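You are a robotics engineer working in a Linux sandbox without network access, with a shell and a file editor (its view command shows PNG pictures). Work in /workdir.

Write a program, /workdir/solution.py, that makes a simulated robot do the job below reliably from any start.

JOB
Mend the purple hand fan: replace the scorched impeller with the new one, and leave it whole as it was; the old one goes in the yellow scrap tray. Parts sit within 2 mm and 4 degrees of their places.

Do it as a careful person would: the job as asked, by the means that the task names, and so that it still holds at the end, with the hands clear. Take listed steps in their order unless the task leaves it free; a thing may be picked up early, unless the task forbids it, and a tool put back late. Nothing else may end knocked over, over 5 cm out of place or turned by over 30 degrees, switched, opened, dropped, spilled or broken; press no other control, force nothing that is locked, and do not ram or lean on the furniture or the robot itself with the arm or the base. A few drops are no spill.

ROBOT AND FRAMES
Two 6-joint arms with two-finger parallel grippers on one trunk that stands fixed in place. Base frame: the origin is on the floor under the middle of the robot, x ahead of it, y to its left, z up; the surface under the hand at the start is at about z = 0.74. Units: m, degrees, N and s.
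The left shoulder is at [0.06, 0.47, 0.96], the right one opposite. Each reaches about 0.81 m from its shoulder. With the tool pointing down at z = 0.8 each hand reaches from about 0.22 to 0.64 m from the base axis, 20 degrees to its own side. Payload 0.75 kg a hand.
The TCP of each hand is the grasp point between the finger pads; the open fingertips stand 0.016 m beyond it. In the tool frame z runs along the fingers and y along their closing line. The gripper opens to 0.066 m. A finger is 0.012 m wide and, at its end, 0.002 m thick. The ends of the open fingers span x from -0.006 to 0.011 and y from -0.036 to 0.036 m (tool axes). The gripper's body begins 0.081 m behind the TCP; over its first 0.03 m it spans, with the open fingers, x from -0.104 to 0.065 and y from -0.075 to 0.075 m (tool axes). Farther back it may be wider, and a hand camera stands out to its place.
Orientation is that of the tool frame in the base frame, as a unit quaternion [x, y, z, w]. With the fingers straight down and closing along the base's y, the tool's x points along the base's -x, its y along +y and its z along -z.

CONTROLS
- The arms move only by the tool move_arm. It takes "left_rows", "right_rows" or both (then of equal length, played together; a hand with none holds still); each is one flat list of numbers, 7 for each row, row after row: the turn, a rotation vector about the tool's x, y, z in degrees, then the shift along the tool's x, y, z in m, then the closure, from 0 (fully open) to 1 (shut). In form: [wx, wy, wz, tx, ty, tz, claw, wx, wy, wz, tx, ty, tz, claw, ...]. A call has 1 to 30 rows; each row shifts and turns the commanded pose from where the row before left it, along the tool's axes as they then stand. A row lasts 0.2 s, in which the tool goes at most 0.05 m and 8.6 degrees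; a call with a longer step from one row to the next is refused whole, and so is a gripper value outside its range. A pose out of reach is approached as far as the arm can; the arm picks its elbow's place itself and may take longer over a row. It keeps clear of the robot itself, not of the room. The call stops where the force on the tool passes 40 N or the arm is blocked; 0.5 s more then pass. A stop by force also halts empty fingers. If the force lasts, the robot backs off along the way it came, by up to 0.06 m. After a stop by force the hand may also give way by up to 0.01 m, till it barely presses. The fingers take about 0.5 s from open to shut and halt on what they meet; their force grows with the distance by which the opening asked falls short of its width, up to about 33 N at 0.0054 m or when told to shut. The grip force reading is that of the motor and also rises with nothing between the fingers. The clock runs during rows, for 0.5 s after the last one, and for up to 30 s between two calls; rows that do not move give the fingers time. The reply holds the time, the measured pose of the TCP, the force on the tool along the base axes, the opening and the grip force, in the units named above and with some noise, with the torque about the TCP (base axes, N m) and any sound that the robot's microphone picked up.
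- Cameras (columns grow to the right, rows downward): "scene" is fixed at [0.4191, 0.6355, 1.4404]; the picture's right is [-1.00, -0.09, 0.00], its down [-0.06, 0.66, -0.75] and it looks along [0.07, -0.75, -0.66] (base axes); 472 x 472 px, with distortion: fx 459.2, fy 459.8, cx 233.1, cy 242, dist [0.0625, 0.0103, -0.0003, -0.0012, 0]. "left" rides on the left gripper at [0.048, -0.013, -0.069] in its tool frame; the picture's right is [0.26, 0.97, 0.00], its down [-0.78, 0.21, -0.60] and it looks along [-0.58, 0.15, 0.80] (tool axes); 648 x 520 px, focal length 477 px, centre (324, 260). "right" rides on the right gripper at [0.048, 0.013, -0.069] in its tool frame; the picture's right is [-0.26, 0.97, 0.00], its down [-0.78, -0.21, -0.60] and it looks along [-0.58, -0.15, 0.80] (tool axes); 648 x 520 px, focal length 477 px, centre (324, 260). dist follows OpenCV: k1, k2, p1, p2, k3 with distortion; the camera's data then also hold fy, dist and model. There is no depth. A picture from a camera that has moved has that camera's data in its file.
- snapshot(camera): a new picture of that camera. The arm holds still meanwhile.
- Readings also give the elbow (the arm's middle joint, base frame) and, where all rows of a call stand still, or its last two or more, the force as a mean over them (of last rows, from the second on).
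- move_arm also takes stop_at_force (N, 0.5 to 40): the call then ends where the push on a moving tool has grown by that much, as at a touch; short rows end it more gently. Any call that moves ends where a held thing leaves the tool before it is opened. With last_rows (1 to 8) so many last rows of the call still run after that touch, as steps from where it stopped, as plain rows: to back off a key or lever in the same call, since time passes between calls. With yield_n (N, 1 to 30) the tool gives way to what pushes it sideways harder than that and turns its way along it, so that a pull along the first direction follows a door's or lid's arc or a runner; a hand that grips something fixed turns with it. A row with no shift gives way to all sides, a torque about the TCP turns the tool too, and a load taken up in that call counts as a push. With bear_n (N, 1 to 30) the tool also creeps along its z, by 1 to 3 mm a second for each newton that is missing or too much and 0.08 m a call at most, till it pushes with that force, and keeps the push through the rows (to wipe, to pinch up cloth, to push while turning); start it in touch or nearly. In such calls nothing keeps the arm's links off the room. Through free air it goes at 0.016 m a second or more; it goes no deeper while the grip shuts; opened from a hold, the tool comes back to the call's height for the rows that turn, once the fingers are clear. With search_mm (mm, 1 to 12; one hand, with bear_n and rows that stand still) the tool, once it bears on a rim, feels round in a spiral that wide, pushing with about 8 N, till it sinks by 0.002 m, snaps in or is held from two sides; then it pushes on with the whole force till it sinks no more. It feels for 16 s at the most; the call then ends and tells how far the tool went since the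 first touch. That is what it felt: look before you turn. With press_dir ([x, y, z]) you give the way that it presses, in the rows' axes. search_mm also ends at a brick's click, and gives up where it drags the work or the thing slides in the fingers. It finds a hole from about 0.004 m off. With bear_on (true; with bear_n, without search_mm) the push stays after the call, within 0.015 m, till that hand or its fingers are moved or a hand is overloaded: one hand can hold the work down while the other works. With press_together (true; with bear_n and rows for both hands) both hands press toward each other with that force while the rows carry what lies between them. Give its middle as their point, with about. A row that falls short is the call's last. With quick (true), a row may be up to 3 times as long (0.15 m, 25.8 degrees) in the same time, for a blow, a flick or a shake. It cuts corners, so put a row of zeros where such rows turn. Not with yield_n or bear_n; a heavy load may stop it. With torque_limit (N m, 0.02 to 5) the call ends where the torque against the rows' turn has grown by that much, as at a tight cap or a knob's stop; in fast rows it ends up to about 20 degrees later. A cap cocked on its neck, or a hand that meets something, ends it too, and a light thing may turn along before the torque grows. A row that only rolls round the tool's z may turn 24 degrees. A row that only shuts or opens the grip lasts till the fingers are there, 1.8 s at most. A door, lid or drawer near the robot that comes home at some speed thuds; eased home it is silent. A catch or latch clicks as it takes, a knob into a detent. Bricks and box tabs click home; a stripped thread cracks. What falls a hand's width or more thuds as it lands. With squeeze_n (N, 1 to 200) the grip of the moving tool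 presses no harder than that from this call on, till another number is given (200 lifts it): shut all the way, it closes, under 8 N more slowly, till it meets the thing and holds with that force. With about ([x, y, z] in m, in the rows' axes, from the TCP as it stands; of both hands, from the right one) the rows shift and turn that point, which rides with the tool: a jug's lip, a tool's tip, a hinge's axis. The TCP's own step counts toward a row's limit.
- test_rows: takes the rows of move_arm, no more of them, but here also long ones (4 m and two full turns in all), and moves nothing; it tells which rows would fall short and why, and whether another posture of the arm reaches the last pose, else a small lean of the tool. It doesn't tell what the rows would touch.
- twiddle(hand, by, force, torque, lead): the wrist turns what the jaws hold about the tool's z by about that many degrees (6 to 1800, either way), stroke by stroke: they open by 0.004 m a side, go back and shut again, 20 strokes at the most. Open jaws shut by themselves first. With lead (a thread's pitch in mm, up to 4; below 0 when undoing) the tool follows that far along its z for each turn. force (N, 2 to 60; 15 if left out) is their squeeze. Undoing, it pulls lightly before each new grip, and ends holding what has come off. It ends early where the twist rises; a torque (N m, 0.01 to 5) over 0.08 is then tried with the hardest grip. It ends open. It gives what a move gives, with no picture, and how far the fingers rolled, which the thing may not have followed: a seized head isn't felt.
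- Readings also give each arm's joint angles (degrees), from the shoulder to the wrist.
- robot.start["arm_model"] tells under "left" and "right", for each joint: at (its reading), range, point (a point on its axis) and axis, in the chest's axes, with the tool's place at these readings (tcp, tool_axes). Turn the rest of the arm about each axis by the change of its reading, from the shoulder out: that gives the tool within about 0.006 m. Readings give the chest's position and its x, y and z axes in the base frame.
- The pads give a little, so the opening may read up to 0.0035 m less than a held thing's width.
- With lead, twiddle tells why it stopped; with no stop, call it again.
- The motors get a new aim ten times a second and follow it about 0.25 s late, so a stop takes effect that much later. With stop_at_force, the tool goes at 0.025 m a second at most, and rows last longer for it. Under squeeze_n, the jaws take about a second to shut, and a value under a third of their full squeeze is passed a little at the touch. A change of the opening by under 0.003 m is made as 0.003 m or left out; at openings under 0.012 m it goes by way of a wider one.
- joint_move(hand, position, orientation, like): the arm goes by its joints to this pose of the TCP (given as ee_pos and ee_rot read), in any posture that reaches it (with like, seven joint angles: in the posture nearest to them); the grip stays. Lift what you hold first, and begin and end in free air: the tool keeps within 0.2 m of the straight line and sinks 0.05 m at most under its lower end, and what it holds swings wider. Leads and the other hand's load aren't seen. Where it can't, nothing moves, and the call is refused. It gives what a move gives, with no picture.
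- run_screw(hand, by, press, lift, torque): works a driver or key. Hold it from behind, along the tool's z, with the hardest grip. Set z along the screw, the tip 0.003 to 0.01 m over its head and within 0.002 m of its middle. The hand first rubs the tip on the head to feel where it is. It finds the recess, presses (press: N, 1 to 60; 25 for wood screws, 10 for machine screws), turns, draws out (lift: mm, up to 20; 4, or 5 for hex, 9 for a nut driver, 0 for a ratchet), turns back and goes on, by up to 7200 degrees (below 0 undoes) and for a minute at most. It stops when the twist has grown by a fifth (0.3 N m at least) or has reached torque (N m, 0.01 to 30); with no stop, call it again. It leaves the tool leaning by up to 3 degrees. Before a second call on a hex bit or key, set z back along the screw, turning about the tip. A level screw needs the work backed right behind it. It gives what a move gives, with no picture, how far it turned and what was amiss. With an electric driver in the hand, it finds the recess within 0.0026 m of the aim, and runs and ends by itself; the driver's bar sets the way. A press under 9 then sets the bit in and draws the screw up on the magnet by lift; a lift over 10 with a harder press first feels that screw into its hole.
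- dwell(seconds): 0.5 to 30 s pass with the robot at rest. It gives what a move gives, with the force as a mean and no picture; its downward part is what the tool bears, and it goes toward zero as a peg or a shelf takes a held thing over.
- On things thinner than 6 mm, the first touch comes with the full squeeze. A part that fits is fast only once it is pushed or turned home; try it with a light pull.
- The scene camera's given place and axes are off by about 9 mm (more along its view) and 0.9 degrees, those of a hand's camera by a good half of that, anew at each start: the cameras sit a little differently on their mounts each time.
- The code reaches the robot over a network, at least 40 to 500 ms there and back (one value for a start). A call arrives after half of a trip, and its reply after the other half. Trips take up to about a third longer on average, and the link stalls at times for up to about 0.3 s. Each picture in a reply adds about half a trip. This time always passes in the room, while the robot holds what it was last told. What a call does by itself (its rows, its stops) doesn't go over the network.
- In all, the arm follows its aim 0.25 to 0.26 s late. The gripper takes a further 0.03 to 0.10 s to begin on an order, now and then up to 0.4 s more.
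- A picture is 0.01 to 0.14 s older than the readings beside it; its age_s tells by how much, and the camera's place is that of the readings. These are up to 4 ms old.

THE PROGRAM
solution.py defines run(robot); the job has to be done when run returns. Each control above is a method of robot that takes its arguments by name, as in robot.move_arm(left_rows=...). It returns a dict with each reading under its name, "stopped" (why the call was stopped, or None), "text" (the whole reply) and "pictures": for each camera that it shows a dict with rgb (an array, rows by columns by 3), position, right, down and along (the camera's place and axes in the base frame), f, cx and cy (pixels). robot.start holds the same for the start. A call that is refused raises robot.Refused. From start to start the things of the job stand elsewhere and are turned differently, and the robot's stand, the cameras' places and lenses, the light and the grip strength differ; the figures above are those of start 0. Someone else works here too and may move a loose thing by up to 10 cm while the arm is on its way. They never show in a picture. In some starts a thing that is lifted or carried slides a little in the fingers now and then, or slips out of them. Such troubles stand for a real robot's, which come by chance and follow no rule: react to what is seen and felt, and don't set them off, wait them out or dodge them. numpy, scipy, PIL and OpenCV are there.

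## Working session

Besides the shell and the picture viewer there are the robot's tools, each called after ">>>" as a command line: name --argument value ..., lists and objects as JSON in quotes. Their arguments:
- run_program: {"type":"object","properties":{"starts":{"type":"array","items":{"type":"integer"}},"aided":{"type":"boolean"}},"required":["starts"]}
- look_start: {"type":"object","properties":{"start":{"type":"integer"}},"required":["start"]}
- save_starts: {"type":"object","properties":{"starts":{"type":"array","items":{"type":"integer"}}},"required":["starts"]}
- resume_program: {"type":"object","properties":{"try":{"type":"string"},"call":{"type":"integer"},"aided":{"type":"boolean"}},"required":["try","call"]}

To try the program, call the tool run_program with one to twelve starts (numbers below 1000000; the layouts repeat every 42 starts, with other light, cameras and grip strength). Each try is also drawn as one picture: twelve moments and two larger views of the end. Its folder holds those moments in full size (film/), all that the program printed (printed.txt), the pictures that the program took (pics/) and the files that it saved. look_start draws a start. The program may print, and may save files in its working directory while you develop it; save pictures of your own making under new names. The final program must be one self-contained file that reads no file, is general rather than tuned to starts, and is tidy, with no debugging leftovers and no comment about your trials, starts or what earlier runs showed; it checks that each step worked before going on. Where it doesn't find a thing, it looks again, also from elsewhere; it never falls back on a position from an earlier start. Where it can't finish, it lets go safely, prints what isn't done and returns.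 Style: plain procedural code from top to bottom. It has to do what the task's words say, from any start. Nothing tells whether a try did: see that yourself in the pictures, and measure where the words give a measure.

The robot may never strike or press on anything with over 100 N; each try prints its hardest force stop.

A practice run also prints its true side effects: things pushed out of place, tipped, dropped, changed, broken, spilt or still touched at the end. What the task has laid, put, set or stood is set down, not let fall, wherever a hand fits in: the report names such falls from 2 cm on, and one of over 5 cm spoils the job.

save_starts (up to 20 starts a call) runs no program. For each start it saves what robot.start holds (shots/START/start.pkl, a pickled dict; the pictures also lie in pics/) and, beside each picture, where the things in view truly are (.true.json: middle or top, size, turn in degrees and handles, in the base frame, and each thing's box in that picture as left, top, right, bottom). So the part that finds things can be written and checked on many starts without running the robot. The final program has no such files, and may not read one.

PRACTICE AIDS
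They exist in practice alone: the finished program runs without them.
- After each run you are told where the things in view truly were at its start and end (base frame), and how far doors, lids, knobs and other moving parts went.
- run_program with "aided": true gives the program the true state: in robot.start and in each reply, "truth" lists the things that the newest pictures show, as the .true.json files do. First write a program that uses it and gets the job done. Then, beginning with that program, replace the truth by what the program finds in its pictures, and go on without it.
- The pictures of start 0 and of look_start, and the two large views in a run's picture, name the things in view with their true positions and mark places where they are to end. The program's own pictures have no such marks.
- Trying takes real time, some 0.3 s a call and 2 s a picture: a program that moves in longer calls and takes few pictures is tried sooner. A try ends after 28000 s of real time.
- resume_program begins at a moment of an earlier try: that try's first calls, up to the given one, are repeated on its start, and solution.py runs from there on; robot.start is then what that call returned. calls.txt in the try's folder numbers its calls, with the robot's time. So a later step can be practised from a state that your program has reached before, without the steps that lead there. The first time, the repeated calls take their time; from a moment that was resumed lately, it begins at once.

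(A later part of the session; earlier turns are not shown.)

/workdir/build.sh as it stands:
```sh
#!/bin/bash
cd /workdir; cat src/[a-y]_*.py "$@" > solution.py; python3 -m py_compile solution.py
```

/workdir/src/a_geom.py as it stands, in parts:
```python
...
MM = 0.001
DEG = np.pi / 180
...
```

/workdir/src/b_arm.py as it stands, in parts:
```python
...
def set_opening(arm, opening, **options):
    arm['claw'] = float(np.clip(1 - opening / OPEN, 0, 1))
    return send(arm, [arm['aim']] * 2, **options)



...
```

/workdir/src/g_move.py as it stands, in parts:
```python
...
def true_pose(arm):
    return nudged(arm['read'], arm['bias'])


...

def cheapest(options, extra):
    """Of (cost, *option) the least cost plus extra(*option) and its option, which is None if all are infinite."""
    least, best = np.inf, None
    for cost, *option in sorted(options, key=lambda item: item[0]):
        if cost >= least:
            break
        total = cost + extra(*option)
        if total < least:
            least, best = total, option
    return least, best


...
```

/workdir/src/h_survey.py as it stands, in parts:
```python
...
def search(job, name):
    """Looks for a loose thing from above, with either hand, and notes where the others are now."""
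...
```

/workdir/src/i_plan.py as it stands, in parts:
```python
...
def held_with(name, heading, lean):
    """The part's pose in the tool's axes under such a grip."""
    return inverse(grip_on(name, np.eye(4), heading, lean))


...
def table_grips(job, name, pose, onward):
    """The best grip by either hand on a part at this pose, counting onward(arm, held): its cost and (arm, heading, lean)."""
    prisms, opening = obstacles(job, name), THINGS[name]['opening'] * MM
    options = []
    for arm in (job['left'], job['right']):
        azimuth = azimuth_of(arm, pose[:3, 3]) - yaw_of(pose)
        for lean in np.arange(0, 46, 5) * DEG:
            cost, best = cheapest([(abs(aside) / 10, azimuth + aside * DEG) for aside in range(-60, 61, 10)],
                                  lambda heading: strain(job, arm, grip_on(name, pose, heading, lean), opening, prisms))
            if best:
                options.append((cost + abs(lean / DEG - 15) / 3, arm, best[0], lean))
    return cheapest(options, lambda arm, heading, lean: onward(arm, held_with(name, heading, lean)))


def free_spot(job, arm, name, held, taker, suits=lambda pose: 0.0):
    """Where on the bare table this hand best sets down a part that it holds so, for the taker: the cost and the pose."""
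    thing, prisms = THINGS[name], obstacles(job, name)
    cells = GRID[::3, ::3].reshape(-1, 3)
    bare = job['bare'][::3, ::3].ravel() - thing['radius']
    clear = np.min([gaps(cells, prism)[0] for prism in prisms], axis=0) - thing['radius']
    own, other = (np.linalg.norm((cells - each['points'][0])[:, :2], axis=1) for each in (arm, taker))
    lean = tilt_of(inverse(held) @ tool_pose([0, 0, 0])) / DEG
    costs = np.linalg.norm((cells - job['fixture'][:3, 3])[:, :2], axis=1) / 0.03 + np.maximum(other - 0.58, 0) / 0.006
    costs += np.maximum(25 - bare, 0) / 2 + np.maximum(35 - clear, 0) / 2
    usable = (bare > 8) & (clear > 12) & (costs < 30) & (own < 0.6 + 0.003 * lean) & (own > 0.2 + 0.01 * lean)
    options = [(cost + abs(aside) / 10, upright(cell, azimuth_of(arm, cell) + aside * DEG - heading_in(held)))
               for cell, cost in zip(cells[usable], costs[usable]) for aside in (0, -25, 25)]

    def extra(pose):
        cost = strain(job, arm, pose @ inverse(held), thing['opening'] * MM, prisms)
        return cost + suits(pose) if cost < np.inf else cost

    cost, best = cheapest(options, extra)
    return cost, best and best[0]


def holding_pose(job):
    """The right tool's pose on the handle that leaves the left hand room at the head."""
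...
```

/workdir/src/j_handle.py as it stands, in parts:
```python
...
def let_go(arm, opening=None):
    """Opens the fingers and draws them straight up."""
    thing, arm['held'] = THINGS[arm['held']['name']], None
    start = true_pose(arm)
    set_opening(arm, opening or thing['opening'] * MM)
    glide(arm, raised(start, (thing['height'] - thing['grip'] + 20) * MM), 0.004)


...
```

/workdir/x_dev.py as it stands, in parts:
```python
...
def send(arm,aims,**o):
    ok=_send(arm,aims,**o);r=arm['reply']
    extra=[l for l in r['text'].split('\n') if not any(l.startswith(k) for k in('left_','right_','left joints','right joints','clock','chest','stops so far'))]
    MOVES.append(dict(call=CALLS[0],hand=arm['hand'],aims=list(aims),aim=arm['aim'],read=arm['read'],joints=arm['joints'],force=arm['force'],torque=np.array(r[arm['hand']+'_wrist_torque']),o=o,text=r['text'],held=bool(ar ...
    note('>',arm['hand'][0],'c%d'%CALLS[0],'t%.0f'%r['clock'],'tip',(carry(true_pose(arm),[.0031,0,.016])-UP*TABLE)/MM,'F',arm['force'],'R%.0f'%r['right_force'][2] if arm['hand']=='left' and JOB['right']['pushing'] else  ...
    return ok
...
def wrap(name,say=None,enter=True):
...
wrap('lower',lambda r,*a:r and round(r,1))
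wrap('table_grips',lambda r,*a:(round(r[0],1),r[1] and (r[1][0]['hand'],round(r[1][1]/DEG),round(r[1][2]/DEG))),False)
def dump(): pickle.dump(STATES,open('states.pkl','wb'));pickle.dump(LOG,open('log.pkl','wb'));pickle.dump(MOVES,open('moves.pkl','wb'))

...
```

View /workdir/runs/015_start2/film.png

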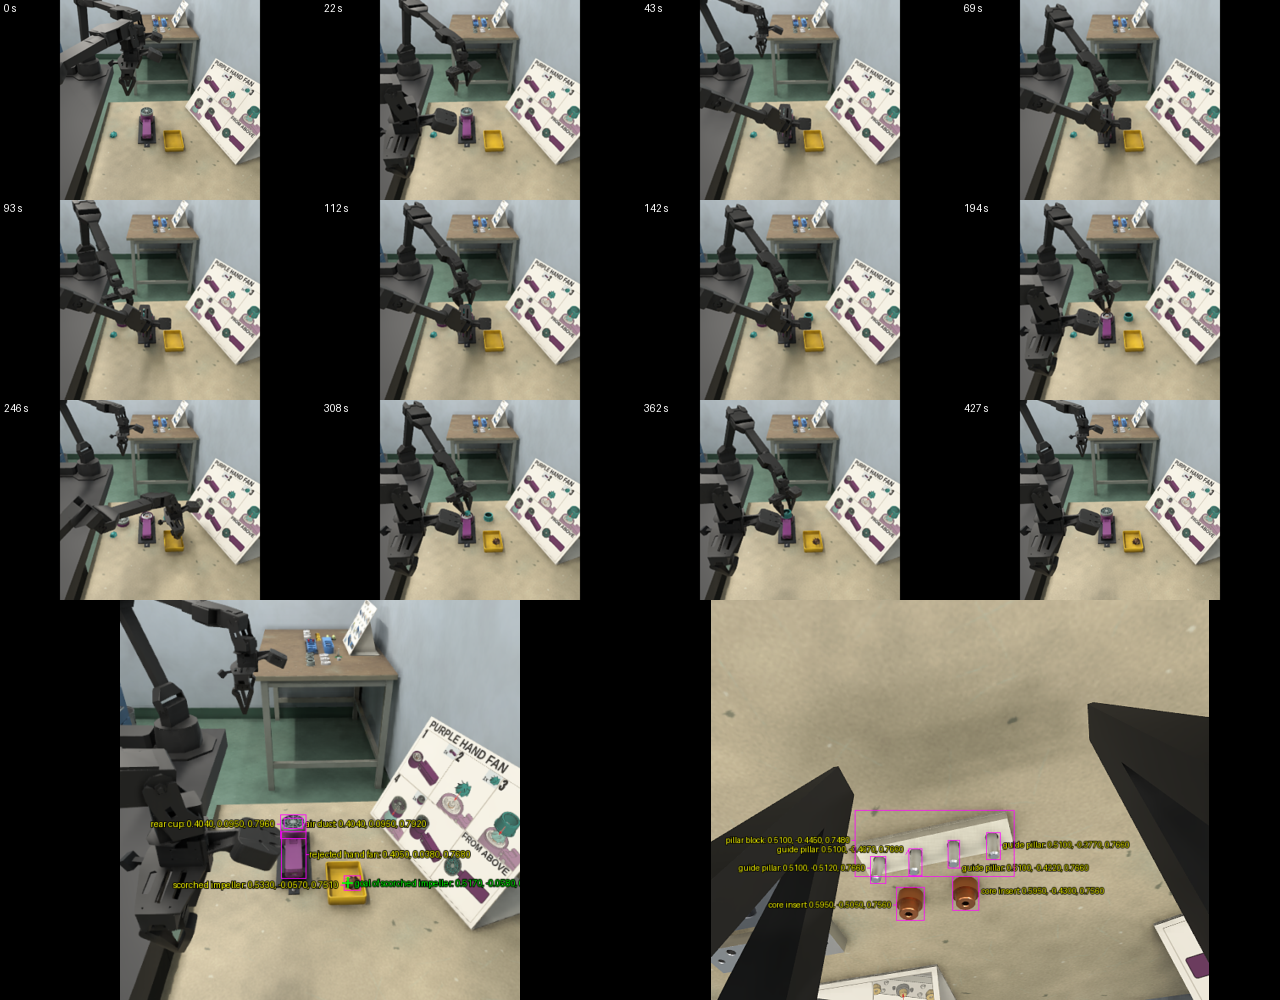

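```bash
cd /workdir; wc runs/015_start2/notes.txt; cut -c1-190 runs/015_start2/notes.txt | sed -n 1,190p
```

```text
  496  5292 29958 runs/015_start2/notes.txt
* survey 
  > l c1 t2 tip [275.9 359.7 247.6] F [ 3.1 -3.1  1.5]  w66.0   
  > r c2 t4 tip [ 243.9 -222.1  248. ] F [4.  4.4 1.6]  w66.0   
  # s1 c3 cup(405 95 42 y0 t0) duct(405 95 39 y0 t0) old(405 95 44 y0 t0) new(250 3 0 y66 t0) fan(405 38 6 y0 t0) tray(520 -55 0 y0 t0)
  > r c4 t6 tip [243.4 -42.5 244.4] F [-3.1 -7.7 -3.3]  w66.0   
  # s2 c5
  > r c6 t9 tip [ 274.4 -360.3  246.9] F [4.5 2.  1.1]  w66.0   
  > l c7 t11 tip [244.  221.9 244.1] F [-2.1  4.  -1.4]  w66.0   
  # s3 c8
  > l c9 t13 tip [244.2  40.5 243.2] F [-3.3  7.  -2.2]  w66.0   
  # s4 c10
  > l c11 t16 tip [275.8 360.4 246.4] F [ 2.4 -2.8  1.8]  w66.0   
  * anchor_fixture 
    > l c12 t20 tip [287.2  49.9 152.9] F [-3.6  5.6 -0.7]  w66.0   
    # s5 c13
    = sight_fan True bias [-18.9 -11.7  -2.2   2.7  -3.1  -1. ] body [-0.5  0.1  0.1] off [-0.1 -0.1 -0.  -0.  -0.  -0.1] [97 82 99] [83, 40, 94]
    > l c14 t22 tip [364.1 142.4 155.7] F [ 4.7 -5.2 -1. ]  w66.0   
    # s6 c15
    = sight_fan True bias [-24.8  -6.9  -2.8   3.2  -2.2  -1.2] body [-0.4  0.4  0.1] off [-0.  -0.   0.   0.1 -0.  -0.1] [100 100  94] [71, 15, 112]
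    > l c16 t23 tip [298.  133.5 137.2] F [ 3.5 -5.3 -1.8]  w66.0   
    # s7 c17
    = sight_fan True bias [-24.1  -9.2  -2.6   3.   -2.4  -1.6] body [-0.5  0.1  0.1] off [-0.   0.   0.   0.  -0.  -0.1] [100  98  97] [62, 44, 138]
  = anchor_fixture [402.5  91.7   0. ] y-0.8 t0.0
  > l c18 t26 tip [277.3 359.4 246.4] F [ 3.7 -2.1  0.6]  w66.0   
  > r c19 t29 tip [330.6 -43.3 154.6] F [-3.5 -5.6 -0.1]  w66.0   
  # s8 c20
  = sight_fan True bias [-3.8 -6.4  1.1 -1.4  0.4  2.2] body [-0.4  0.2  0. ] off [ 0.  -0.  -0.  -0.  -0.1  0. ] [99 82 98] [73, 36, 132]
  = match_thing s1 tray [531.8 -62.8  -6.6] y89.6 t0.5 1.00
  = match_thing s2 tray [520.3 -65.9   0.2] y88.9 t2.4 0.97
  = match_thing s4 tray [513.2 -66.9  -8. ] y86.8 t2.8 0.99
  = match_thing s2 new impeller [248.8  -3.2  -3.8] y13.9 t0.5 1.00
  = match_thing s4 new impeller [240.4   4.2   0.4] y12.3 t0.6 1.00
* take_off  cup
  * pull_off  cup
    * hold_fan 
      > r c21 t34 tip [327.2 -49.2 156.1] F [-4.1 -6.4 -0.5]  w0.0 {'squeeze_n': 20}  
      > r c22 t37 tip [401.9  20.1  73.2] F [-0.2  0.8  2.7]  w0.0   
      > r c23 t38 tip [402.   19.8  69.7] F [1.2 1.9 2.6]  w0.0   
      * lower right  
        > r c24 t40 tip [401.7  18.6  55.1] F [-2.5 -3.4  2.8]  w0.0   
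        > r c25 t42 tip [401.5  18.6  50.8] F [-3.5 -3.9  2.8]  w0.0   
        > r c26 t43 tip [401.5  20.2  51. ] F [-2.4 -3.3  3.6]  w0.0   
        > r c27 t44 tip [401.5  20.2  47.9] F [-2.8 -1.7  3.5]  w0.0   
        > r c28 t46 tip [401.   20.3  45.4] F [-2.4 -3.1  3.7]  w0.0   
        > r c29 t47 tip [401.6  20.7  44.3] F [-4.5 -3.4  6.5]  w0.0   
      = lower -2.8
      > r c30 t50 tip [402.7  21.2  44.3] F [-3.7 -2.9 11.7]  w0.0   
      > r c31 t52 tip [403.1  21.5  44.2] F [-2.9 -3.6 16.9]  w0.0   
      > r c32 t53 tip [403.1  21.5  44.2] F [-2.4  0.6 17.7]  w0.0   
    * grasp  cup left -0.785 0.262
      > l c33 t54 tip [275.6 360.7 246. ] F [ 1.3  0.1 -0.7] R19 w66.0   
      > l c34 t57 tip [402.3  93.5  91.5] F [-3.7  4.2  0.7] R18 w66.0   
      # s9 c35 cup(405 96 42 y0 t0) duct(405 96 39 y0 t0) old(405 96 44 y0 t0) fan(406 39 6 y0 t0)
      = sight_fan True bias [-2.7 -3.1 -2.8  3.2 -2.4 -4.7] body [ 0.2  0.5 -0. ] off [-0.1  0.  -0.1  0.1  0.1  0. ] [100  85  93] [19, 22, 119]
      > l c36 t59 tip [403.1  91.6  79.5] F [-0.4 -0.4  2.1] R20 w66.0   
      # s10 c37
      = sight_fan True bias [-3.1 -3.3 -2.7  3.2 -2.3 -4.7] body [0.3 0.3 0. ] off [ 0.   0.  -0.   0.1  0.   0. ] [100  88  94] [18, 23, 132]
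      * lower left  
        > l c38 t61 tip [402.9  91.6  65.6] F [ 0.6 -0.5  1.5] R18 w66.0   
        > l c39 t63 tip [402.7  92.6  56.1] F [-0.2 -0.8  2.4] R19 w66.0   
        > l c40 t65 tip [403.   92.9  50.4] F [ 1.1 -0.6  1.8] R18 w66.0   
      = lower None
      > l c41 t66 tip [402.9  92.8  50.3] F [-2.1  2.   3.7] R19 w59.2 {'squeeze_n': 28}  
    > l c42 t67 tip [402.7  93.1  50.6] F [ 3.6 -4.7 -9.1] R20 w59.2   
    > l c43 t69 tip [402.9  93.3  55.5] F [ 2.  -2.3 -3. ] R18 w59.2   ['heard: pop']
    > l c44 t70 tip [402.7  93.3  59.5] F [ 0.2  0.2 -3.6] R18 w59.2   
    > l c45 t73 tip [404.9  91.   85.4] F [-0.9 -0.8 -3.6] R19 w59.2   
    # s11 c46 cup(408 94 77 y0 t1) fan(405 39 6 y0 t0)
    = sight_held True in hand [ 4.6  0.1 24.5]; world [405.6  90.5  76.8] y-0.7 t0.9
    = sight_fan True bias [-2.9 -3.8 -2.9  3.4 -2.1 -4.8] body [-0.1  0.6  0. ] off [-0.  0.  0.  0. -0. -0.] [100  83  92] [15, 24, 11]
  * set_down  left 
    > l c47 t75 tip [286.7  85.8  88.1] F [ 2.9 -5.1 -2.2] R19 w59.2   
    > l c48 t77 tip [285.4  86.5  40.7] F [ 0.7 -0.9  1.9] R19 w59.2   
    # s12 c49 cup(287 91 31 y-14 t1)
    = sight_held True in hand [ 4.6  0.1 24.6]; world [285.9  85.9  32. ] y-14.4 t0.3
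    * lower left  
      > l c50 t79 tip [283.8  86.3  30.7] F [-0.9  1.1  1.4] R18 w59.2   
      > l c51 t81 tip [283.8  84.7  21.9] F [-1.2 -0.2  2.9] R18 w59.2   
      > l c52 t82 tip [284.6  87.3  14.4] F [-0.7  1.2  1.9] R18 w59.2   
      > l c53 t84 tip [286.1  86.3  13.9] F [-0.4  0.5  2. ] R19 w59.2   
      > l c54 t86 tip [285.9  85.7  10.9] F [1.2 0.2 2.1] R18 w59.2   
      > l c55 t87 tip [285.8  85.4   8.7] F [0.4 0.9 3.8] R19 w59.2   
      > l c56 t89 tip [285.5  85.2   8.7] F [-1.9  4.3  9.2] R19 w59.2   
    = lower 0.0
    * let_go left
      > l c57 t90 tip [283.6  85.7   4.6] F [-1.4  1.6  2.3] R19 w66.0   
      > l c58 t93 tip [286.9  83.9  50.6] F [ 1.   0.6 -2.8] R18 w66.0   
    # s13 c59 cup(287 89 0 y-15 t0)
    = match_thing s13 cup [284.7  85.7   0.3] y-14.8 t1.0 0.95
* take_off  duct
  * pull_off  duct
    * grasp  duct left -0.785 0.262
      > l c60 t94 tip [287.   83.7  51. ] F [-0.2  0.2 -3.9] R18 w62.0   
      > l c61 t96 tip [287.6  82.3  80.4] F [ 0.3  0.7 -3.7] R18 w62.0   
      > l c62 t97 tip [405.6  94.1  87.6] F [-3.2  4.5  1. ] R18 w62.0   
      # s14 c63
      = sight_fan True bias [-2.8 -3.5 -3.1  3.3 -2.2 -4.6] body [-0.   0.5  0.1] off [ 0.  -0.   0.1 -0.   0.  -0. ] [100  86  89] [16, 31, 73]
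      > l c64 t99 tip [405.   93.4  76.2] F [1.1 0.1 2.7] R18 w62.0   
      # s15 c65
      = sight_fan True bias [-3.1 -3.7 -2.5  3.3 -2.1 -4.8] body [-0.   0.5  0.1] off [-0.  -0.   0.2 -0.   0.1 -0. ] [100  89  88] [17, 40, 78]
      > l c66 t100 tip [403.3  91.5  75.6] F [ 0.3 -1.   1.8] R20 w62.0   
      * lower left  
        > l c67 t102 tip [402.1  92.3  60.9] F [ 0.4 -0.1  1.8] R19 w62.0   
        > l c68 t104 tip [402.1  92.7  54.9] F [ 0.  -0.1  1.8] R18 w62.0   
        > l c69 t106 tip [402.  92.  49.] F [0.4 0.3 2.6] R18 w62.0   
      = lower None
      > l c70 t108 tip [401.5  92.9  48.7] F [-0.8  3.3  2.2] R19 w47.3 {'squeeze_n': 20}  
    > l c71 t110 tip [401.8  92.6  57.4] F [ 0.1  0.2 -4.2] R18 w47.3   
    > l c72 t112 tip [402.8  91.1  80.6] F [ 2.7 -2.5 -2.7] R19 w47.3   
    # s16 c73 duct(407 94 70 y1 t0)
    = sight_held True in hand [ 4.4  0.  25.4]; world [403.6  90.2  71.2] y-0.3 t0.2
    = sight_fan True bias [-2.9 -3.3 -2.9  3.2 -2.4 -4.8] body [-0.   0.6  0.1] off [-0.   0.  -0.   0.  -0.1 -0.3] [100  91  88] [19, 58, 21]
  * set_down  left 
    > l c74 t114 tip [511.5 116.3  79.8] F [-6.8  5.7  0.4] R18 w47.3   
    > l c75 t116 tip [511.5 114.7  42.6] F [ 0.5 -1.3  1.8] R19 w47.3   
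    # s17 c76 duct(515 117 33 y9 t1)
    = sight_held True in hand [ 4.3  0.1 25.4]; world [512.4 114.   33.1] y7.5 t0.2
    * lower left  
      > l c77 t118 tip [507.7 115.5  29.6] F [ 0.8 -0.9  1.8] R19 w47.3   
      > l c78 t120 tip [506.9 115.8  18.9] F [ 1.1 -1.4  1.2] R19 w47.3   
      > l c79 t121 tip [508.2 116.4  13.8] F [-6.4  4.1  2.9] R19 w47.3   
      > l c80 t122 tip [511.4 114.9  14.9] F [ 3.8 -2.4 -1.8] R18 w47.3   
      > l c81 t124 tip [508.3 116.6  11.6] F [-3.7  2.3  0.8] R19 w47.3   
      > l c82 t126 tip [509.9 115.4   9.5] F [-4.5  3.5  4. ] R18 w47.3   
      > l c83 t127 tip [511.1 114.4   9.4] F [-4.9  4.2  5.1] R18 w47.3   
      > l c84 t129 tip [512.  113.4   9.4] F [-3.3  4.3  7.7] R18 w47.3   
    = lower -0.1
    * let_go left
      > l c85 t130 tip [509.6 115.1   1.9] F [0.6 0.1 2.1] R19 w62.2   
      > l c86 t134 tip [512.6 112.1  44.1] F [ 1.4 -1.1 -3.6] R19 w62.2   
    # s18 c87 duct(515 115 0 y8 t0)
    = match_thing s18 duct [513.4 112.3   0.1] y7.3 t0.8 0.85
* scrap  old impeller
  * pull_off  old impeller
    * grasp  old impeller left -0.785 0.262
      > l c88 t135 tip [514.5 110.8  47.9] F [ 2.1 -1.1 -3. ] R19 w50.3   
      > l c89 t137 tip [517.3 109.2  71.9] F [-0.1  0.7 -2.8] R19 w50.3   
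      > l c90 t138 tip [402.9  91.3  81.4] F [ 5.  -5.6 -1.4] R19 w50.3   
      # s19 c91
      = sight_fan True bias [-3.2 -3.5 -2.8  3.2 -2.3 -4.8] body [0.1 0.5 0. ] off [ 0.   0.   0.1 -0.  -0.3  0.1] [100  93  86] [21, 76, 72]
      > l c92 t140 tip [402.4  91.3  68.8] F [ 0.  -0.2  2.6] R19 w50.3   
      # s20 c93
      = sight_fan True bias [-3.3 -3.2 -2.7  3.1 -2.4 -4.8] body [0.1 0.5 0.1] off [-0.   0.   0.1 -0.1 -0.2 -0.1] [100  90  83] [21, 78, 65]
      * lower left  
        > l c94 t142 tip [401.9  92.8  53.4] F [0.4 0.1 1.9] R19 w50.3   
        > l c95 t143 tip [402.2  93.   50.6] F [ 0.3 -1.1  2.3] R19 w50.3   
        > l c96 t145 tip [402.1  93.1  47. ] F [0.1 0.6 2.1] R19 w50.3   
      = lower None
      > l c97 t146 tip [402.2  93.3  46.6] F [-2.4  1.6  2.2] R18 w34.8 {'squeeze_n': 28}  
    > l c98 t148 tip [402.3  93.5  46.8] F [ 5.2 -7.7 -6.5] R19 w34.8   
    > l c99 t149 tip [402.9  92.9  52.1] F [ 3.2 -2.8 -3.4] R19 w34.8   ['heard: pop']
    > l c100 t150 tip [402.3  93.7  56.5] F [ 0.   0.2 -3.5] R19 w34.8   
    > l c101 t152 tip [403.3  92.6  65.4] F [ 1.5 -1.2 -2.7] R18 w34.8   
    # s21 c102 old(407 95 62 y0 t0)
    = sight_held True in hand [ 2.8 -0.  18.6]; world [404.   91.8  63. ] y-0.8 t0.4
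    = sight_fan True bias [-3.6 -3.5 -2.6  3.1 -2.3 -4.8] body [0.1 0.5 0.1] off [0. 0. 0. 0. 0. 0.] [100  93] [21, 75]
  > r c103 t156 tip [404.8  22.5  45.1] F [-0.4  0.3  2.9]  w0.0   
  > r c104 t158 tip [405.2  23.5  85.6] F [ 4.5  3.9 -4.8]  w0.0   
  > r c105 t161 tip [ 276.6 -360.   246.2] F [4.1 2.1 1.2]  w0.0   
  > r c106 t163 tip [ 276.2 -360.5  246. ] F [4.1 2.3 1.5]  w65.8   
  = table_grips (np.float64(9.8), ('right', 80, 15))
  = table_grips (np.float64(9.8), ('right', 80, 15))
  = table_grips (np.float64(9.8), ('right', 76, 15))
  = table_grips (np.float64(9.8), ('right', 83, 15))
  = table_grips (np.float64(9.8), ('right', 79, 15))
  = table_grips (np.float64(9.8), ('right', 73, 15))
  = table_grips (np.float64(9.8), ('right', 83, 15))
  = table_grips (np.float64(9.8), ('right', 76, 15))
  = table_grips (np.float64(9.8), ('right', 82, 15))
  = table_grips (np.float64(9.8), ('right', 79, 15))
  = table_grips (np.float64(10.8), ('right', 90, 20))
  = table_grips (np.float64(10.5), ('right', 82, 15))
  = table_grips (np.float64(10.6), ('right', 78, 15))
  = table_grips (np.float64(10.9), ('right', 68, 15))
  = table_grips (np.float64(11.8), ('right', 61, 15))
  = table_grips (np.float64(11.8), ('right', 58, 15))
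  = table_grips (np.float64(9.8), ('right', 77, 15))
  = table_grips (np.float64(9.8), ('right', 105, 15))
  = table_grips (np.float64(9.8), ('right', 55, 15))
  = table_grips (np.float64(12.2), ('right', 88, 20))
  = table_grips (np.float64(9.8), ('right', 105, 15))
  = table_grips (np.float64(9.8), ('right', 55, 15))
  = table_grips (np.float64(9.6), ('right', 78, 20))
  = table_grips (np.float64(9.8), ('right', 101, 15))
  = table_grips (np.float64(9.8), ('right', 51, 15))
  = table_grips (np.float64(9.8), ('right', 108, 15))
  = table_grips (np.float64(9.8), ('right', 58, 15))
  = table_grips (np.float64(9.8), ('right', 104, 15))
  = table_grips (np.float64(9.8), ('right', 54, 15))
  = table_grips (np.float64(9.8), ('right', 98, 15))
```

```bash
cd /workdir; grep -v table_grips runs/015_start2/notes.txt | cut -c1-170 | sed -n 161,400p; grep -c table_grips runs/015_start2/notes.txt
```

```text
  * set_down  left 
    > l c107 t194 tip [403.7  89.7  72.7] F [-0.1 -0.2 -3.3]  w34.8   
    > l c108 t196 tip [300.5 -63.6  68.7] F [-4.3  7.7  0.6]  w34.8   
    > l c109 t198 tip [299.5 -63.9  34.6] F [ 0.  -0.3  1.7]  w34.8   
    # s22 c110 old(304 -60 29 y-20 t1) fan(405 38 6 y0 t0)
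    = sight_held True in hand [ 2.8  0.  18.7]; world [299.9 -64.8  32.1] y-21.2 t0.4
    * lower left  
      > l c111 t200 tip [299.8 -63.5  24.4] F [-0.2 -1.3  1.5]  w34.8   
      > l c112 t202 tip [300.1 -62.9  15. ] F [-0.2 -0.2  1.6]  w34.8   
      > l c113 t203 tip [299.7 -63.7   7.8] F [-1.8  1.7  2.1]  w34.8   
      > l c114 t204 tip [299.7 -63.5   5.4] F [-2.4  3.8  1.6]  w34.8   
      > l c115 t206 tip [300.1 -63.2   5.1] F [-2.7  5.9  3.9]  w34.8   
      > l c116 t207 tip [301.  -64.7   5.3] F [-1.   3.   4.5]  w34.8   
    = lower 2.8
    * let_go left
      > l c117 t208 tip [300.9 -65.5   3.3] F [ 0.8 -0.2  6.3]  w49.5   
      > l c118 t211 tip [300.5 -63.9  34.9] F [ 3.1 -4.7 -2.7]  w49.8   
    # s23 c119 old(305 -62 0 y-20 t0)
    = match_thing s23 old impeller [300.8 -65.4   2.5] y-21.1 t0.9 0.93
  * locate  old impeller
    > r c120 t212 tip [ 273.9 -363.4  241.9] F [-3.3 -2.2 -2.5]  w65.8   
    > l c121 t214 tip [268.3 -13.2  56.7] F [ 2.8 -6.5 -2.5]  w49.8   
    # s24 c122
    = match_thing s24 old impeller [298.5 -66.1   1. ] y-20.8 t0.7 0.91
  * pick_up  old impeller right 1.4 0.262
    > l c123 t222 tip [276.8 360.5 246.1] F [ 0.4 -1.9 -3.3]  w49.8   
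    * grasp  old impeller right 1.4 0.262
      > r c124 t223 tip [ 274.9 -361.9  243.3] F [-0.3 -0.9 -0.6]  w50.3   
      > r c125 t226 tip [299.3 -66.7  38.3] F [-1.7 -4.4  2.5]  w50.3   
      # s25 c126
      = match_thing s25 old impeller [299.4 -65.9   1.3] y-20.9 t0.4 0.90
      > r c127 t228 tip [299.6 -65.6  26.3] F [-2.8 -4.6  2. ]  w50.3   
      # s26 c128
      = match_thing s26 old impeller [299.9 -65.4   1.4] y-20.8 t0.2 0.89
      * lower right  
        > r c129 t230 tip [300.1 -64.5  12.2] F [-4.1 -4.9  2.4]  w50.3   
        > r c130 t232 tip [300.6 -64.6   9.7] F [-2.5 -3.3  2.1]  w50.3   
        > r c131 t234 tip [301.5 -64.3   4.3] F [-0.1  0.2  2.3]  w50.3   
      = lower None
      > r c132 t235 tip [300.2 -65.3   3.5] F [ 2.1  4.3 -2.1]  w50.3   
      > r c133 t236 tip [299.2 -66.    3.3] F [ 1.9  1.7 -0.2]  w34.5 {'squeeze_n': 28}  
    > r c134 t238 tip [298.4 -66.2  24.2] F [ 2.   2.3 -3.2]  w34.5   
    # s27 c135 old(304 -62 21 y-19 t1)
    = sight_held True in hand [ 3.3 -0.1 17.7]; world [298.6 -66.1  22.5] y-20.2 t1.1
  * locate  tray right
    > r c136 t240 tip [299.1 -65.2  63.1] F [-0.3 -0.6 -3.8]  w34.5   
    > r c137 t243 tip [501.2 -83.3 109. ] F [-8.5 -8.  -0.5]  w34.5   
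    # s28 c138 old(506 -79 104 y-38 t5)
    = match_thing s28 tray [529.  -59.7  -0.6] y89.4 t0.2 0.83
  # s29 c139
  = sight_held True in hand [ 3.3 -0.1 17.8]; world [501.3 -83.3 107.2] y-38.6 t4.9
  * lay_in_tray  right 
    > r c140 t246 tip [528.5 -58.1  40.4] F [-9.5 -9.7  2. ]  w34.5   
    > r c141 t246 tip [530.8 -57.9  37.9] F [ 7.9  7.3 -1.6]  w34.5   
    > r c142 t248 tip [528.3 -59.8  32. ] F [ 9.1  7.2 -3.2]  w34.5   
    > r c143 t249 tip [528.7 -60.8  34.9] F [11.   9.5 -2.5]  w34.5   
    * lower right  
      > r c144 t250 tip [526.  -60.6  25.5] F [-5.1 -5.2  1.2]  w34.5   
      > r c145 t252 tip [526.3 -60.6  12.8] F [-2.3 -2.3  2.3]  w34.5   
      > r c146 t254 tip [528.2 -59.9  13.6] F [-3.  -3.4  1.2]  w34.5   
      > r c147 t255 tip [528.8 -59.4   7.5] F [1.7 1.8 4. ]  w34.5   
      > r c148 t256 tip [529.5 -59.6   7.7] F [-9.8 -9.3  3.2]  w34.5   
      > r c149 t258 tip [532.2 -58.    7.5] F [10.6  9.2 -0.6]  w34.3   
      > r c150 t260 tip [529.9 -59.8   7.7] F [-5.5 -5.7  3.4]  w34.3   
      > r c151 t261 tip [531.1 -58.1   7.1] F [-4.5 -4.6 10.1]  w34.3   
    = lower 1.9
    * let_go right 0.042
      > r c152 t263 tip [531.3 -56.4   6.9] F [-2.2 -2.6  9.1]  w42.5   
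      > r c153 t265 tip [524.7 -59.6  24.2] F [-0.7 -0.5 -3.2]  w42.3   
    > r c154 t266 tip [525.1 -59.3  24.7] F [ 1.7  2.8 -2.7]  w66.0   
    > r c155 t268 tip [526.8 -57.8  39.7] F [-1.3 -0.8 -3. ]  w66.0   
    > r c156 t269 tip [ 444.1 -103.7   86.9] F [ 7.1  6.4 -1.9]  w66.0   
    # s30 c157 old(533 -57 4 y-68 t0) tray(517 -58 0 y0 t0)
    = match_thing s30 tray [516.  -62.6  -0.8] y89.1 t0.7 0.91
    = seen_in_tray True
* put_on  new impeller
  * fetch  new impeller
    * locate  new impeller
      > r c158 t272 tip [ 276.7 -358.6  244.8] F [3.8 2.6 1.1]  w66.0   
      > l c159 t276 tip [239.8  58.3  60.9] F [-2.4  4.1  1.3]  w49.8   
      > l c160 t277 tip [237.2  57.1  57.2] F [-2.   4.8  1. ]  w49.8   
      # s31 c161
      = match_thing s31 new impeller [244.4  -2.6   0.6] y14.3 t1.0 0.99
    * pick_up  new impeller left 3.7 0.436
      > r c162 t279 tip [ 273.7 -362.8  241.4] F [-3.5 -3.  -2.4]  w66.0   
      * grasp  new impeller left 3.7 0.436
        > l c163 t280 tip [237.4  56.3  57.2] F [-1.7  3.   1.6]  w49.8   
        > l c164 t281 tip [237.1  55.2  63.3] F [ 1.4 -1.2 -3. ]  w49.8   
        > l c165 t283 tip [246.7  -0.6  61.8] F [-3.8  5.3  2. ]  w49.8   
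        > l c166 t285 tip [246.4  -2.9  37.5] F [-2.2  4.4  2.4]  w49.8   
        # s32 c167
        = match_thing s32 new impeller [249.   -4.8   5.1] y14.3 t1.1 0.95
        > l c168 t286 tip [249.4  -5.6  29.3] F [-3.3  4.5  1.4]  w49.8   
        # s33 c169
        = match_thing s33 new impeller [249.2  -4.8   5.2] y14.4 t1.0 0.92
        * lower left  
          > l c170 t288 tip [250.1  -4.2  16.3] F [-1.  1.  2.]  w49.8   
          > l c171 t290 tip [251.   -4.1  11. ] F [-0.1  0.7  1.6]  w49.8   
          > l c172 t292 tip [251.   -4.8   9.1] F [1.5 0.  2.7]  w49.8   
        = lower None
        > l c173 t293 tip [249.3  -5.5   8.4] F [ 0.4 -0.7  1.7]  w49.8   
        > l c174 t295 tip [248.5  -5.9   7.5] F [ 1.6 -1.6  3.4]  w32.8 {'squeeze_n': 28}  
      > l c175 t297 tip [248.8  -3.   26.5] F [ 1.1 -1.6 -3.3]  w32.8   
      # s34 c176 new(249 5 18 y67 t1)
      = sight_held True in hand [ 4.1 -0.2 18.2]; world [248.7  -2.8  24.1] y14.8 t1.0
  * insert  new impeller
    > l c177 t299 tip [249.4  -2.1  69.3] F [ 0.   0.6 -3.6]  w32.8   
    > l c178 t302 tip [404.   92.7  69.7] F [-3.   4.3  1.4]  w32.5   
    > l c179 t303 tip [404.3  92.7  68.4] F [ 0.2 -0.8  1.8]  w32.5   
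    # s35 c180 new(405 94 65 y155 t0)
    = sight_held True in hand [ 4.4 -0.2 18. ]; world [404.   92.7  66. ] y102.8 t0.1
    = sight_fan True bias [-5.1 -5.3 -3.1  2.9 -2.2 -5.3] body [0.1 0.2 0.1] off [0. 0. 0. 0. 0. 0.] [72 90] [13, 83]
    > l c181 t305 tip [401.8  91.2  58.9] F [0.  0.  2.2]  w32.5   
    # s36 c182 new(404 94 56 y155 t0)
    = sight_held True in hand [ 4.5 -0.2 17.9]; world [401.3  91.3  56.6] y102.3 t0.2
    = sight_fan True bias [-5.3 -5.3 -2.9  2.9 -2.1 -5.3] body [0.  0.2 0.2] off [0. 0. 0. 0. 0. 0.] [89 93] [16, 81]
    > l c183 t307 tip [403.2  92.   56. ] F [-0.4  0.6  2.3]  w32.5   
    * lower left  
      > l c184 t308 tip [403.8  92.4  52.9] F [1.3 0.2 2.7]  w32.5   
      > l c185 t310 tip [402.6  93.1  47.7] F [-0.1  2.1  3.1]  w32.5   
      > l c186 t312 tip [403.2  91.3  47.7] F [-3.9  3.9  3.4]  w32.5   
      > l c187 t313 tip [403.5  91.3  47.2] F [-3.3  5.2 12.9]  w32.5   
    = lower 0.9
  * press_home left
    > l c188 t315 tip [403.1  91.2  47.3] F [-3.4  4.8 12.8]  w32.5   
    > l c189 t316 tip [403.1  91.2  47.2] F [-1.   1.9 14.9]  w32.5   
    > l c190 t318 tip [403.   91.2  47. ] F [-0.7  0.4 17. ]  w32.5   
    > l c191 t320 tip [402.9  91.5  46. ] F [-0.2  0.4 16.9]  w32.5   ['heard: snap']
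    > l c192 t322 tip [403.1  91.4  46.1] F [-3.1  4.7 10.8]  w32.5   
  * let_go left
    > l c193 t324 tip [404.9  93.3  44.4] F [0.7 1.3 6.1]  w49.8   
    > l c194 t326 tip [402.4  88.9  78.8] F [ 0.7  0.3 -3.5]  w49.5   
  > l c195 t328 tip [403.8  91.8  76. ] F [-4.   3.7  1.5]  w49.5   
  # s37 c196 new(405 94 44 y155 t0) fan(405 37 6 y0 t0)
  = sight_fan True bias [-3.1 -3.4 -2.7  3.1 -2.3 -4.8] body [-0.3 -0.7  0.2] off [-0.1  0.1  0.4 -0.2 -0.3  0.3] [100  87  95] [17, 68, 80]
  = sits_well True
* put_on  duct
  * fetch  duct
    * locate  duct
      > l c197 t329 tip [474.4 158.   72.1] F [-5.4  3.4  1.5]  w49.5   
      > l c198 t331 tip [474.9 156.9  58.2] F [ 0.  -0.2  1.9]  w49.5   
      # s38 c199
      = match_thing s38 duct [512.6 110.    1.2] y6.6 t0.8 0.87
    * pick_up  duct left -0.785 0.262
      * grasp  duct left -0.785 0.262
        > l c200 t332 tip [475.  156.7  56.8] F [ 1.4 -0.9  2.1]  w61.5   
        > l c201 t334 tip [513.7 108.3  49.8] F [-6.2  6.1  1.8]  w61.5   
        # s39 c202
        = match_thing s39 duct [512.8 111.9   0.2] y6.6 t0.8 0.85
        > l c203 t336 tip [514.  111.5  35.7] F [ 1.2 -1.4  1.9]  w61.5   
        # s40 c204
        = match_thing s40 duct [513.  112.3   0.1] y6.6 t0.8 0.81
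        > l c205 t337 tip [511.9 111.2  33.9] F [ 6.6 -4.5 -1.9]  w61.5   
        > l c206 t338 tip [511.8 112.5  34. ] F [ 4.9 -4.8 -2.3]  w61.5   
        > l c207 t339 tip [513.2 113.   35.5] F [ 7.8 -4.9 -1.7]  w61.5   
        * lower left  
          > l c208 t341 tip [510.6 114.5  18.5] F [-4.7  3.6  1.8]  w61.5   
          > l c209 t343 tip [512.1 113.8  12.9] F [-5.8  4.9  2. ]  w61.5   
          > l c210 t344 tip [512.8 111.9   9.1] F [-2.9  1.8  1.7]  w61.5   
        = lower None
        > l c211 t346 tip [513.3 110.6   9.1] F [0.3 0.1 2.6]  w47.3 {'squeeze_n': 20}  
      > l c212 t348 tip [511.3 112.2  24.1] F [ 0.2 -0.7 -3.9]  w47.3   
      # s41 c213 duct(512 116 15 y8 t1)
      = sight_held True in hand [ 7.7  0.  24. ]; world [509.4 113.7  15.2] y7.2 t0.2
  * insert  duct
    > l c214 t351 tip [511.8 111.8  78.1] F [ 0.5  1.1 -3.6]  w47.3   
    > l c215 t353 tip [404.5  89.   82.2] F [ 5.8 -5.5 -2.6]  w47.3   
    # s42 c216 duct(406 94 72 y0 t0)
    = sight_held True in hand [ 7.7 -0.  24. ]; world [402.8  90.8  73.3] y1.0 t0.3
    = sight_fan True bias [-3.1 -3.2 -3.1  3.1 -2.3 -4.7] body [-0.3 -0.7  0.2] off [-0.1  0.1 -0.  -0.  -0.1  0.1] [100  88  95] [17, 49, 19]
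    > l c217 t354 tip [403.9  89.6  73.3] F [-0.9 -0.2  2.4]  w47.3   
    # s43 c218 duct(405 95 64 y-2 t0)
    = sight_held True in hand [ 7.8 -0.  23.9]; world [402.2  91.5  64.5] y-2.6 t0.1
    = sight_fan True bias [-3.1 -3.2 -3.   3.2 -2.2 -4.8] body [-0.3 -0.7  0.2] off [-0.   0.  -0.  -0.  -0.   0.3] [100  89  88] [21, 50, 7]
    > l c219 t357 tip [405.7  89.7  57.8] F [ 0.9 -0.4  2. ]  w47.3   
    > l c220 t358 tip [404.5  89.6  55. ] F [ 0.7 -1.1  1.7]  w47.3   
    * lower left  
      > l c221 t360 tip [404.1  89.8  52. ] F [ 0.  -0.7  1.1]  w47.3   
      > l c222 t361 tip [403.8  88.7  50.6] F [0.8 1.1 3.1]  w47.3   
      > l c223 t362 tip [403.9  89.1  47.9] F [0.1 0.7 1.6]  w47.3   
      > l c224 t364 tip [404.2  89.   47.9] F [-3.   1.2  6.7]  w47.3   
    = lower 0.0
  * let_go left
    > l c225 t365 tip [403.9  89.5  44.6] F [ 0.1 -0.7  1.9]  w62.2   
    > l c226 t368 tip [405.8  88.8  85.3] F [-0.2 -1.  -3.8]  w62.2   
  > l c227 t369 tip [404.5  90.3  92.5] F [ 5.6 -5.1 -2.8]  w62.2   
  # s44 c228 duct(405 94 39 y0 t0)
  = sight_fan True bias [-2.4 -3.9 -3.3  3.6 -2.  -4.7] body [-0.5 -0.6  0.2] off [ 0.5 -0.7 -0.1  0.2  0.3  0. ] [100  89  88] [16, 31, 73]
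  = sits_well True
* put_on  cup
  * fetch  cup
    * locate  cup
      > l c229 t371 tip [266.3 142.2  81.8] F [ 2.  -4.5 -1.7]  w62.2   
      > l c230 t373 tip [264.3 143.7  59.6] F [ 0.7 -0.2  3.4]  w62.2   
      # s45 c231
      = match_thing s45 cup [284.9  84.1  -1.7] y-14.6 t1.1 0.99
    * pick_up  cup left -0.785 0.262
      * grasp  cup left -0.785 0.262
        > l c232 t374 tip [263.4 143.9  58. ] F [-1.2  0.6  1.4]  w66.0   
        > l c233 t376 tip [286.7  84.8  49.3] F [-2.6  3.7  1.8]  w66.0   
        # s46 c234
        = match_thing s46 cup [284.8  85.9  -0.2] y-14.8 t1.2 0.95
        > l c235 t378 tip [285.   85.   38.3] F [ 2.  -0.2  1.6]  w66.0   
        # s47 c236
        = match_thing s47 cup [285.4  85.4  -0.4] y-14.6 t1.2 0.96
        * lower left  
          > l c237 t380 tip [283.9  86.6  22.9] F [-0.6  1.   1.9]  w66.0   
          > l c238 t382 tip [286.5  85.6  16. ] F [-1.  -0.3  2.5]  w66.0   
          > l c239 t384 tip [285.2  87.4   7. ] F [-2.4  2.8  2. ]  w66.0   
        = lower None
        > l c240 t385 tip [286.2  85.2   7.6] F [-0.5  1.5  2.9]  w66.0   
        > l c241 t386 tip [288.   84.4   8.2] F [-0.4 -0.9  1.6]  w59.0 {'squeeze_n': 28}  
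      > l c242 t388 tip [288.8  83.7  31.7] F [ 1.2 -1.3 -3.5]  w59.0   
      # s48 c243 cup(289 88 23 y-15 t1)
      = sight_held True in hand [ 5.4  0.3 23.8]; world [289.   83.9  23.5] y-14.6 t0.9
  * insert  cup
    > l c244 t390 tip [288.8  83.8  88.7] F [ 0.8  0.3 -3.2]  w59.2   
    > l c245 t392 tip [404.3  93.   88.1] F [-3.7  4.   0.8]  w59.2   
    # s49 c246 cup(406 97 80 y0 t0)
    = sight_held True in hand [ 5.5  0.3 23.8]; world [404.4  93.1  80. ] y-0.7 t0.2
    = sight_fan True bias [-3.1 -4.  -3.3  3.4 -2.1 -4.9] body [-0.1 -0.8  0.1] off [-0.  -0.2  0.   0.1  0.   0. ] [89 84 80] [17, 26, 8]
    > l c247 t394 tip [404.6  91.5  80.7] F [-2.6  3.1  1.3]  w59.2   
    > l c248 t395 tip [402.4  90.6  79.4] F [-2.7  3.1  0.5]  w59.2   
    # s50 c249 cup(405 95 72 y0 t0)
    = sight_held True in hand [ 5.5  0.3 23.8]; world [402.5  90.8  71.2] y-0.4 t0.3
    = sight_fan True bias [-2.8 -3.8 -3.4  3.3 -2.2 -4.9] body [-0.  -0.8  0. ] off [-0.  -0.3  0.   0.1  0.   0. ] [100  89  80] [18, 31, 8]
    > l c250 t398 tip [400.   92.2  54.6] F [-1.6  0.8  1.6]  w59.2   
    > l c251 t399 tip [403.4  90.7  55.7] F [ 1.6 -2.6  0.4]  w59.2   
    * lower left  
      > l c252 t401 tip [403.1  91.4  53.2] F [-0.2  0.4  1.6]  w59.2   
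      > l c253 t402 tip [403.   91.6  51.7] F [-1.   0.7  1.2]  w59.2   
      > l c254 t403 tip [403.4  91.3  51.4] F [ 0.6 -0.1  2.5]  w59.2   
      > l c255 t405 tip [403.4  91.1  50.5] F [-1.4  3.2  6.4]  w59.2   
    = lower 0.3
  * press_home left
    > l c256 t407 tip [403.5  91.   50.3] F [-2.1  2.2  8.3]  w59.2   
    > l c257 t408 tip [403.4  91.   50.2] F [-0.4  0.2 11.4]  w59.2   
    > l c258 t409 tip [403.1  91.2  50.1] F [ 0.3  1.6 13.5]  w59.2   
    > l c259 t411 tip [403.   91.4  50. ] F [ 1.6  0.1 16.1]  w59.2   
    > l c260 t412 tip [402.8  91.4  49.9] F [ 1.  -0.6 18.7]  w59.2   
84
```

```bash
cd /workdir; python3 - <<'E'
import re
p='src/j_handle.py';s=open(p).read()
s=s.replace('''    start = true_pose(arm)
    set_opening(arm, opening or thing['opening'] * MM)
''','''    start = true_pose(arm)
    send(arm, [arm['read']])
    set_opening(arm, opening or thing['opening'] * MM)
''')
s=s.replace('"""Opens the fingers and draws them straight up."""','"""Eases off, opens the fingers and draws them straight up."""')
open(p,'w').write(s)
p='src/g_move.py';s=open(p).read()
s=s.replace('''def cheapest(options, extra):
    """Of (cost, *option) the least cost plus extra(*option) and its option, which is None if all are infinite."""
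    least, best = np.inf, None
    for cost, *option in sorted(options, key=lambda item: item[0]):
        if cost >= least:
            break
        total = cost + extra(*option)
''','''def cheapest(options, extra, enough=60):
    """Of (cost, *option) the least cost plus extra(*option) and its option, which is None if all are infinite."""
    least, best = np.inf, None
    for cost, *option in sorted(options, key=lambda item: item[0]):
        if cost >= least or not enough:
            break
        total = cost + extra(*option)
        enough -= total < np.inf
''')
open(p,'w').write(s)
p='src/i_plan.py';s=open(p).read()
s=s.replace('''    cost, best = cheapest(options, extra)
    return cost, best and best[0]


def holding''','''    cost, best = cheapest(options, extra, 10)
    return cost, best and best[0]


def holding''')
s=s.replace("onward(arm, held_with(name, heading, lean)))","onward(arm, held_with(name, heading, lean)), 4)")
open(p,'w').write(s)
p='x_dev.py';s=open(p).read()
s=s.replace("wrap('table_grips',lambda r,*a:(round(r[0],1),r[1] and (r[1][0]['hand'],round(r[1][1]/DEG),round(r[1][2]/DEG))),False)\n","")
open(p,'w').write(s)
E
cat > sm.py <<'E'
#!/usr/bin/env python3
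"""sm.py RUN: short summary of each try of a run"""
import sys,glob,re
for d in sorted(glob.glob('/workdir/runs/%s*'%sys.argv[1]),key=lambda d:int(d.split('start')[-1].split('_')[0])):
    try: L=open(d+'/notes.txt').read().split('\n')
    except Exception: continue
    out=[];c=''
    for i,l in enumerate(L):
        m=re.search(r' c(\d+)',l)
        if m: c=m.group(1)
        t=l.strip()
        if t.startswith('* ') and t.split()[1] in('search','pick_up','press_top','recover','lay_in_tray','insert'):
            w=t.split();out.append({'pick_up':'pick:','lay_in_tray':'tray:','insert':'ins:'}.get(w[1],w[1]+':')+''.join(x[0] for x in w[2:] if x[0].isalpha()))
        if t.startswith('!!'): out.append('\n   [%d c%s %s]'%(i+1,c,t[11:]))
        if 'heard' in t: out.append('<'+re.findall(r"heard: ([^']*)",t)[0]+'>')
    print(d.split('/')[-1],' '.join(out))
E
chmod +x sm.py; ./build.sh x_dev.py
```

```text
(no output)
```

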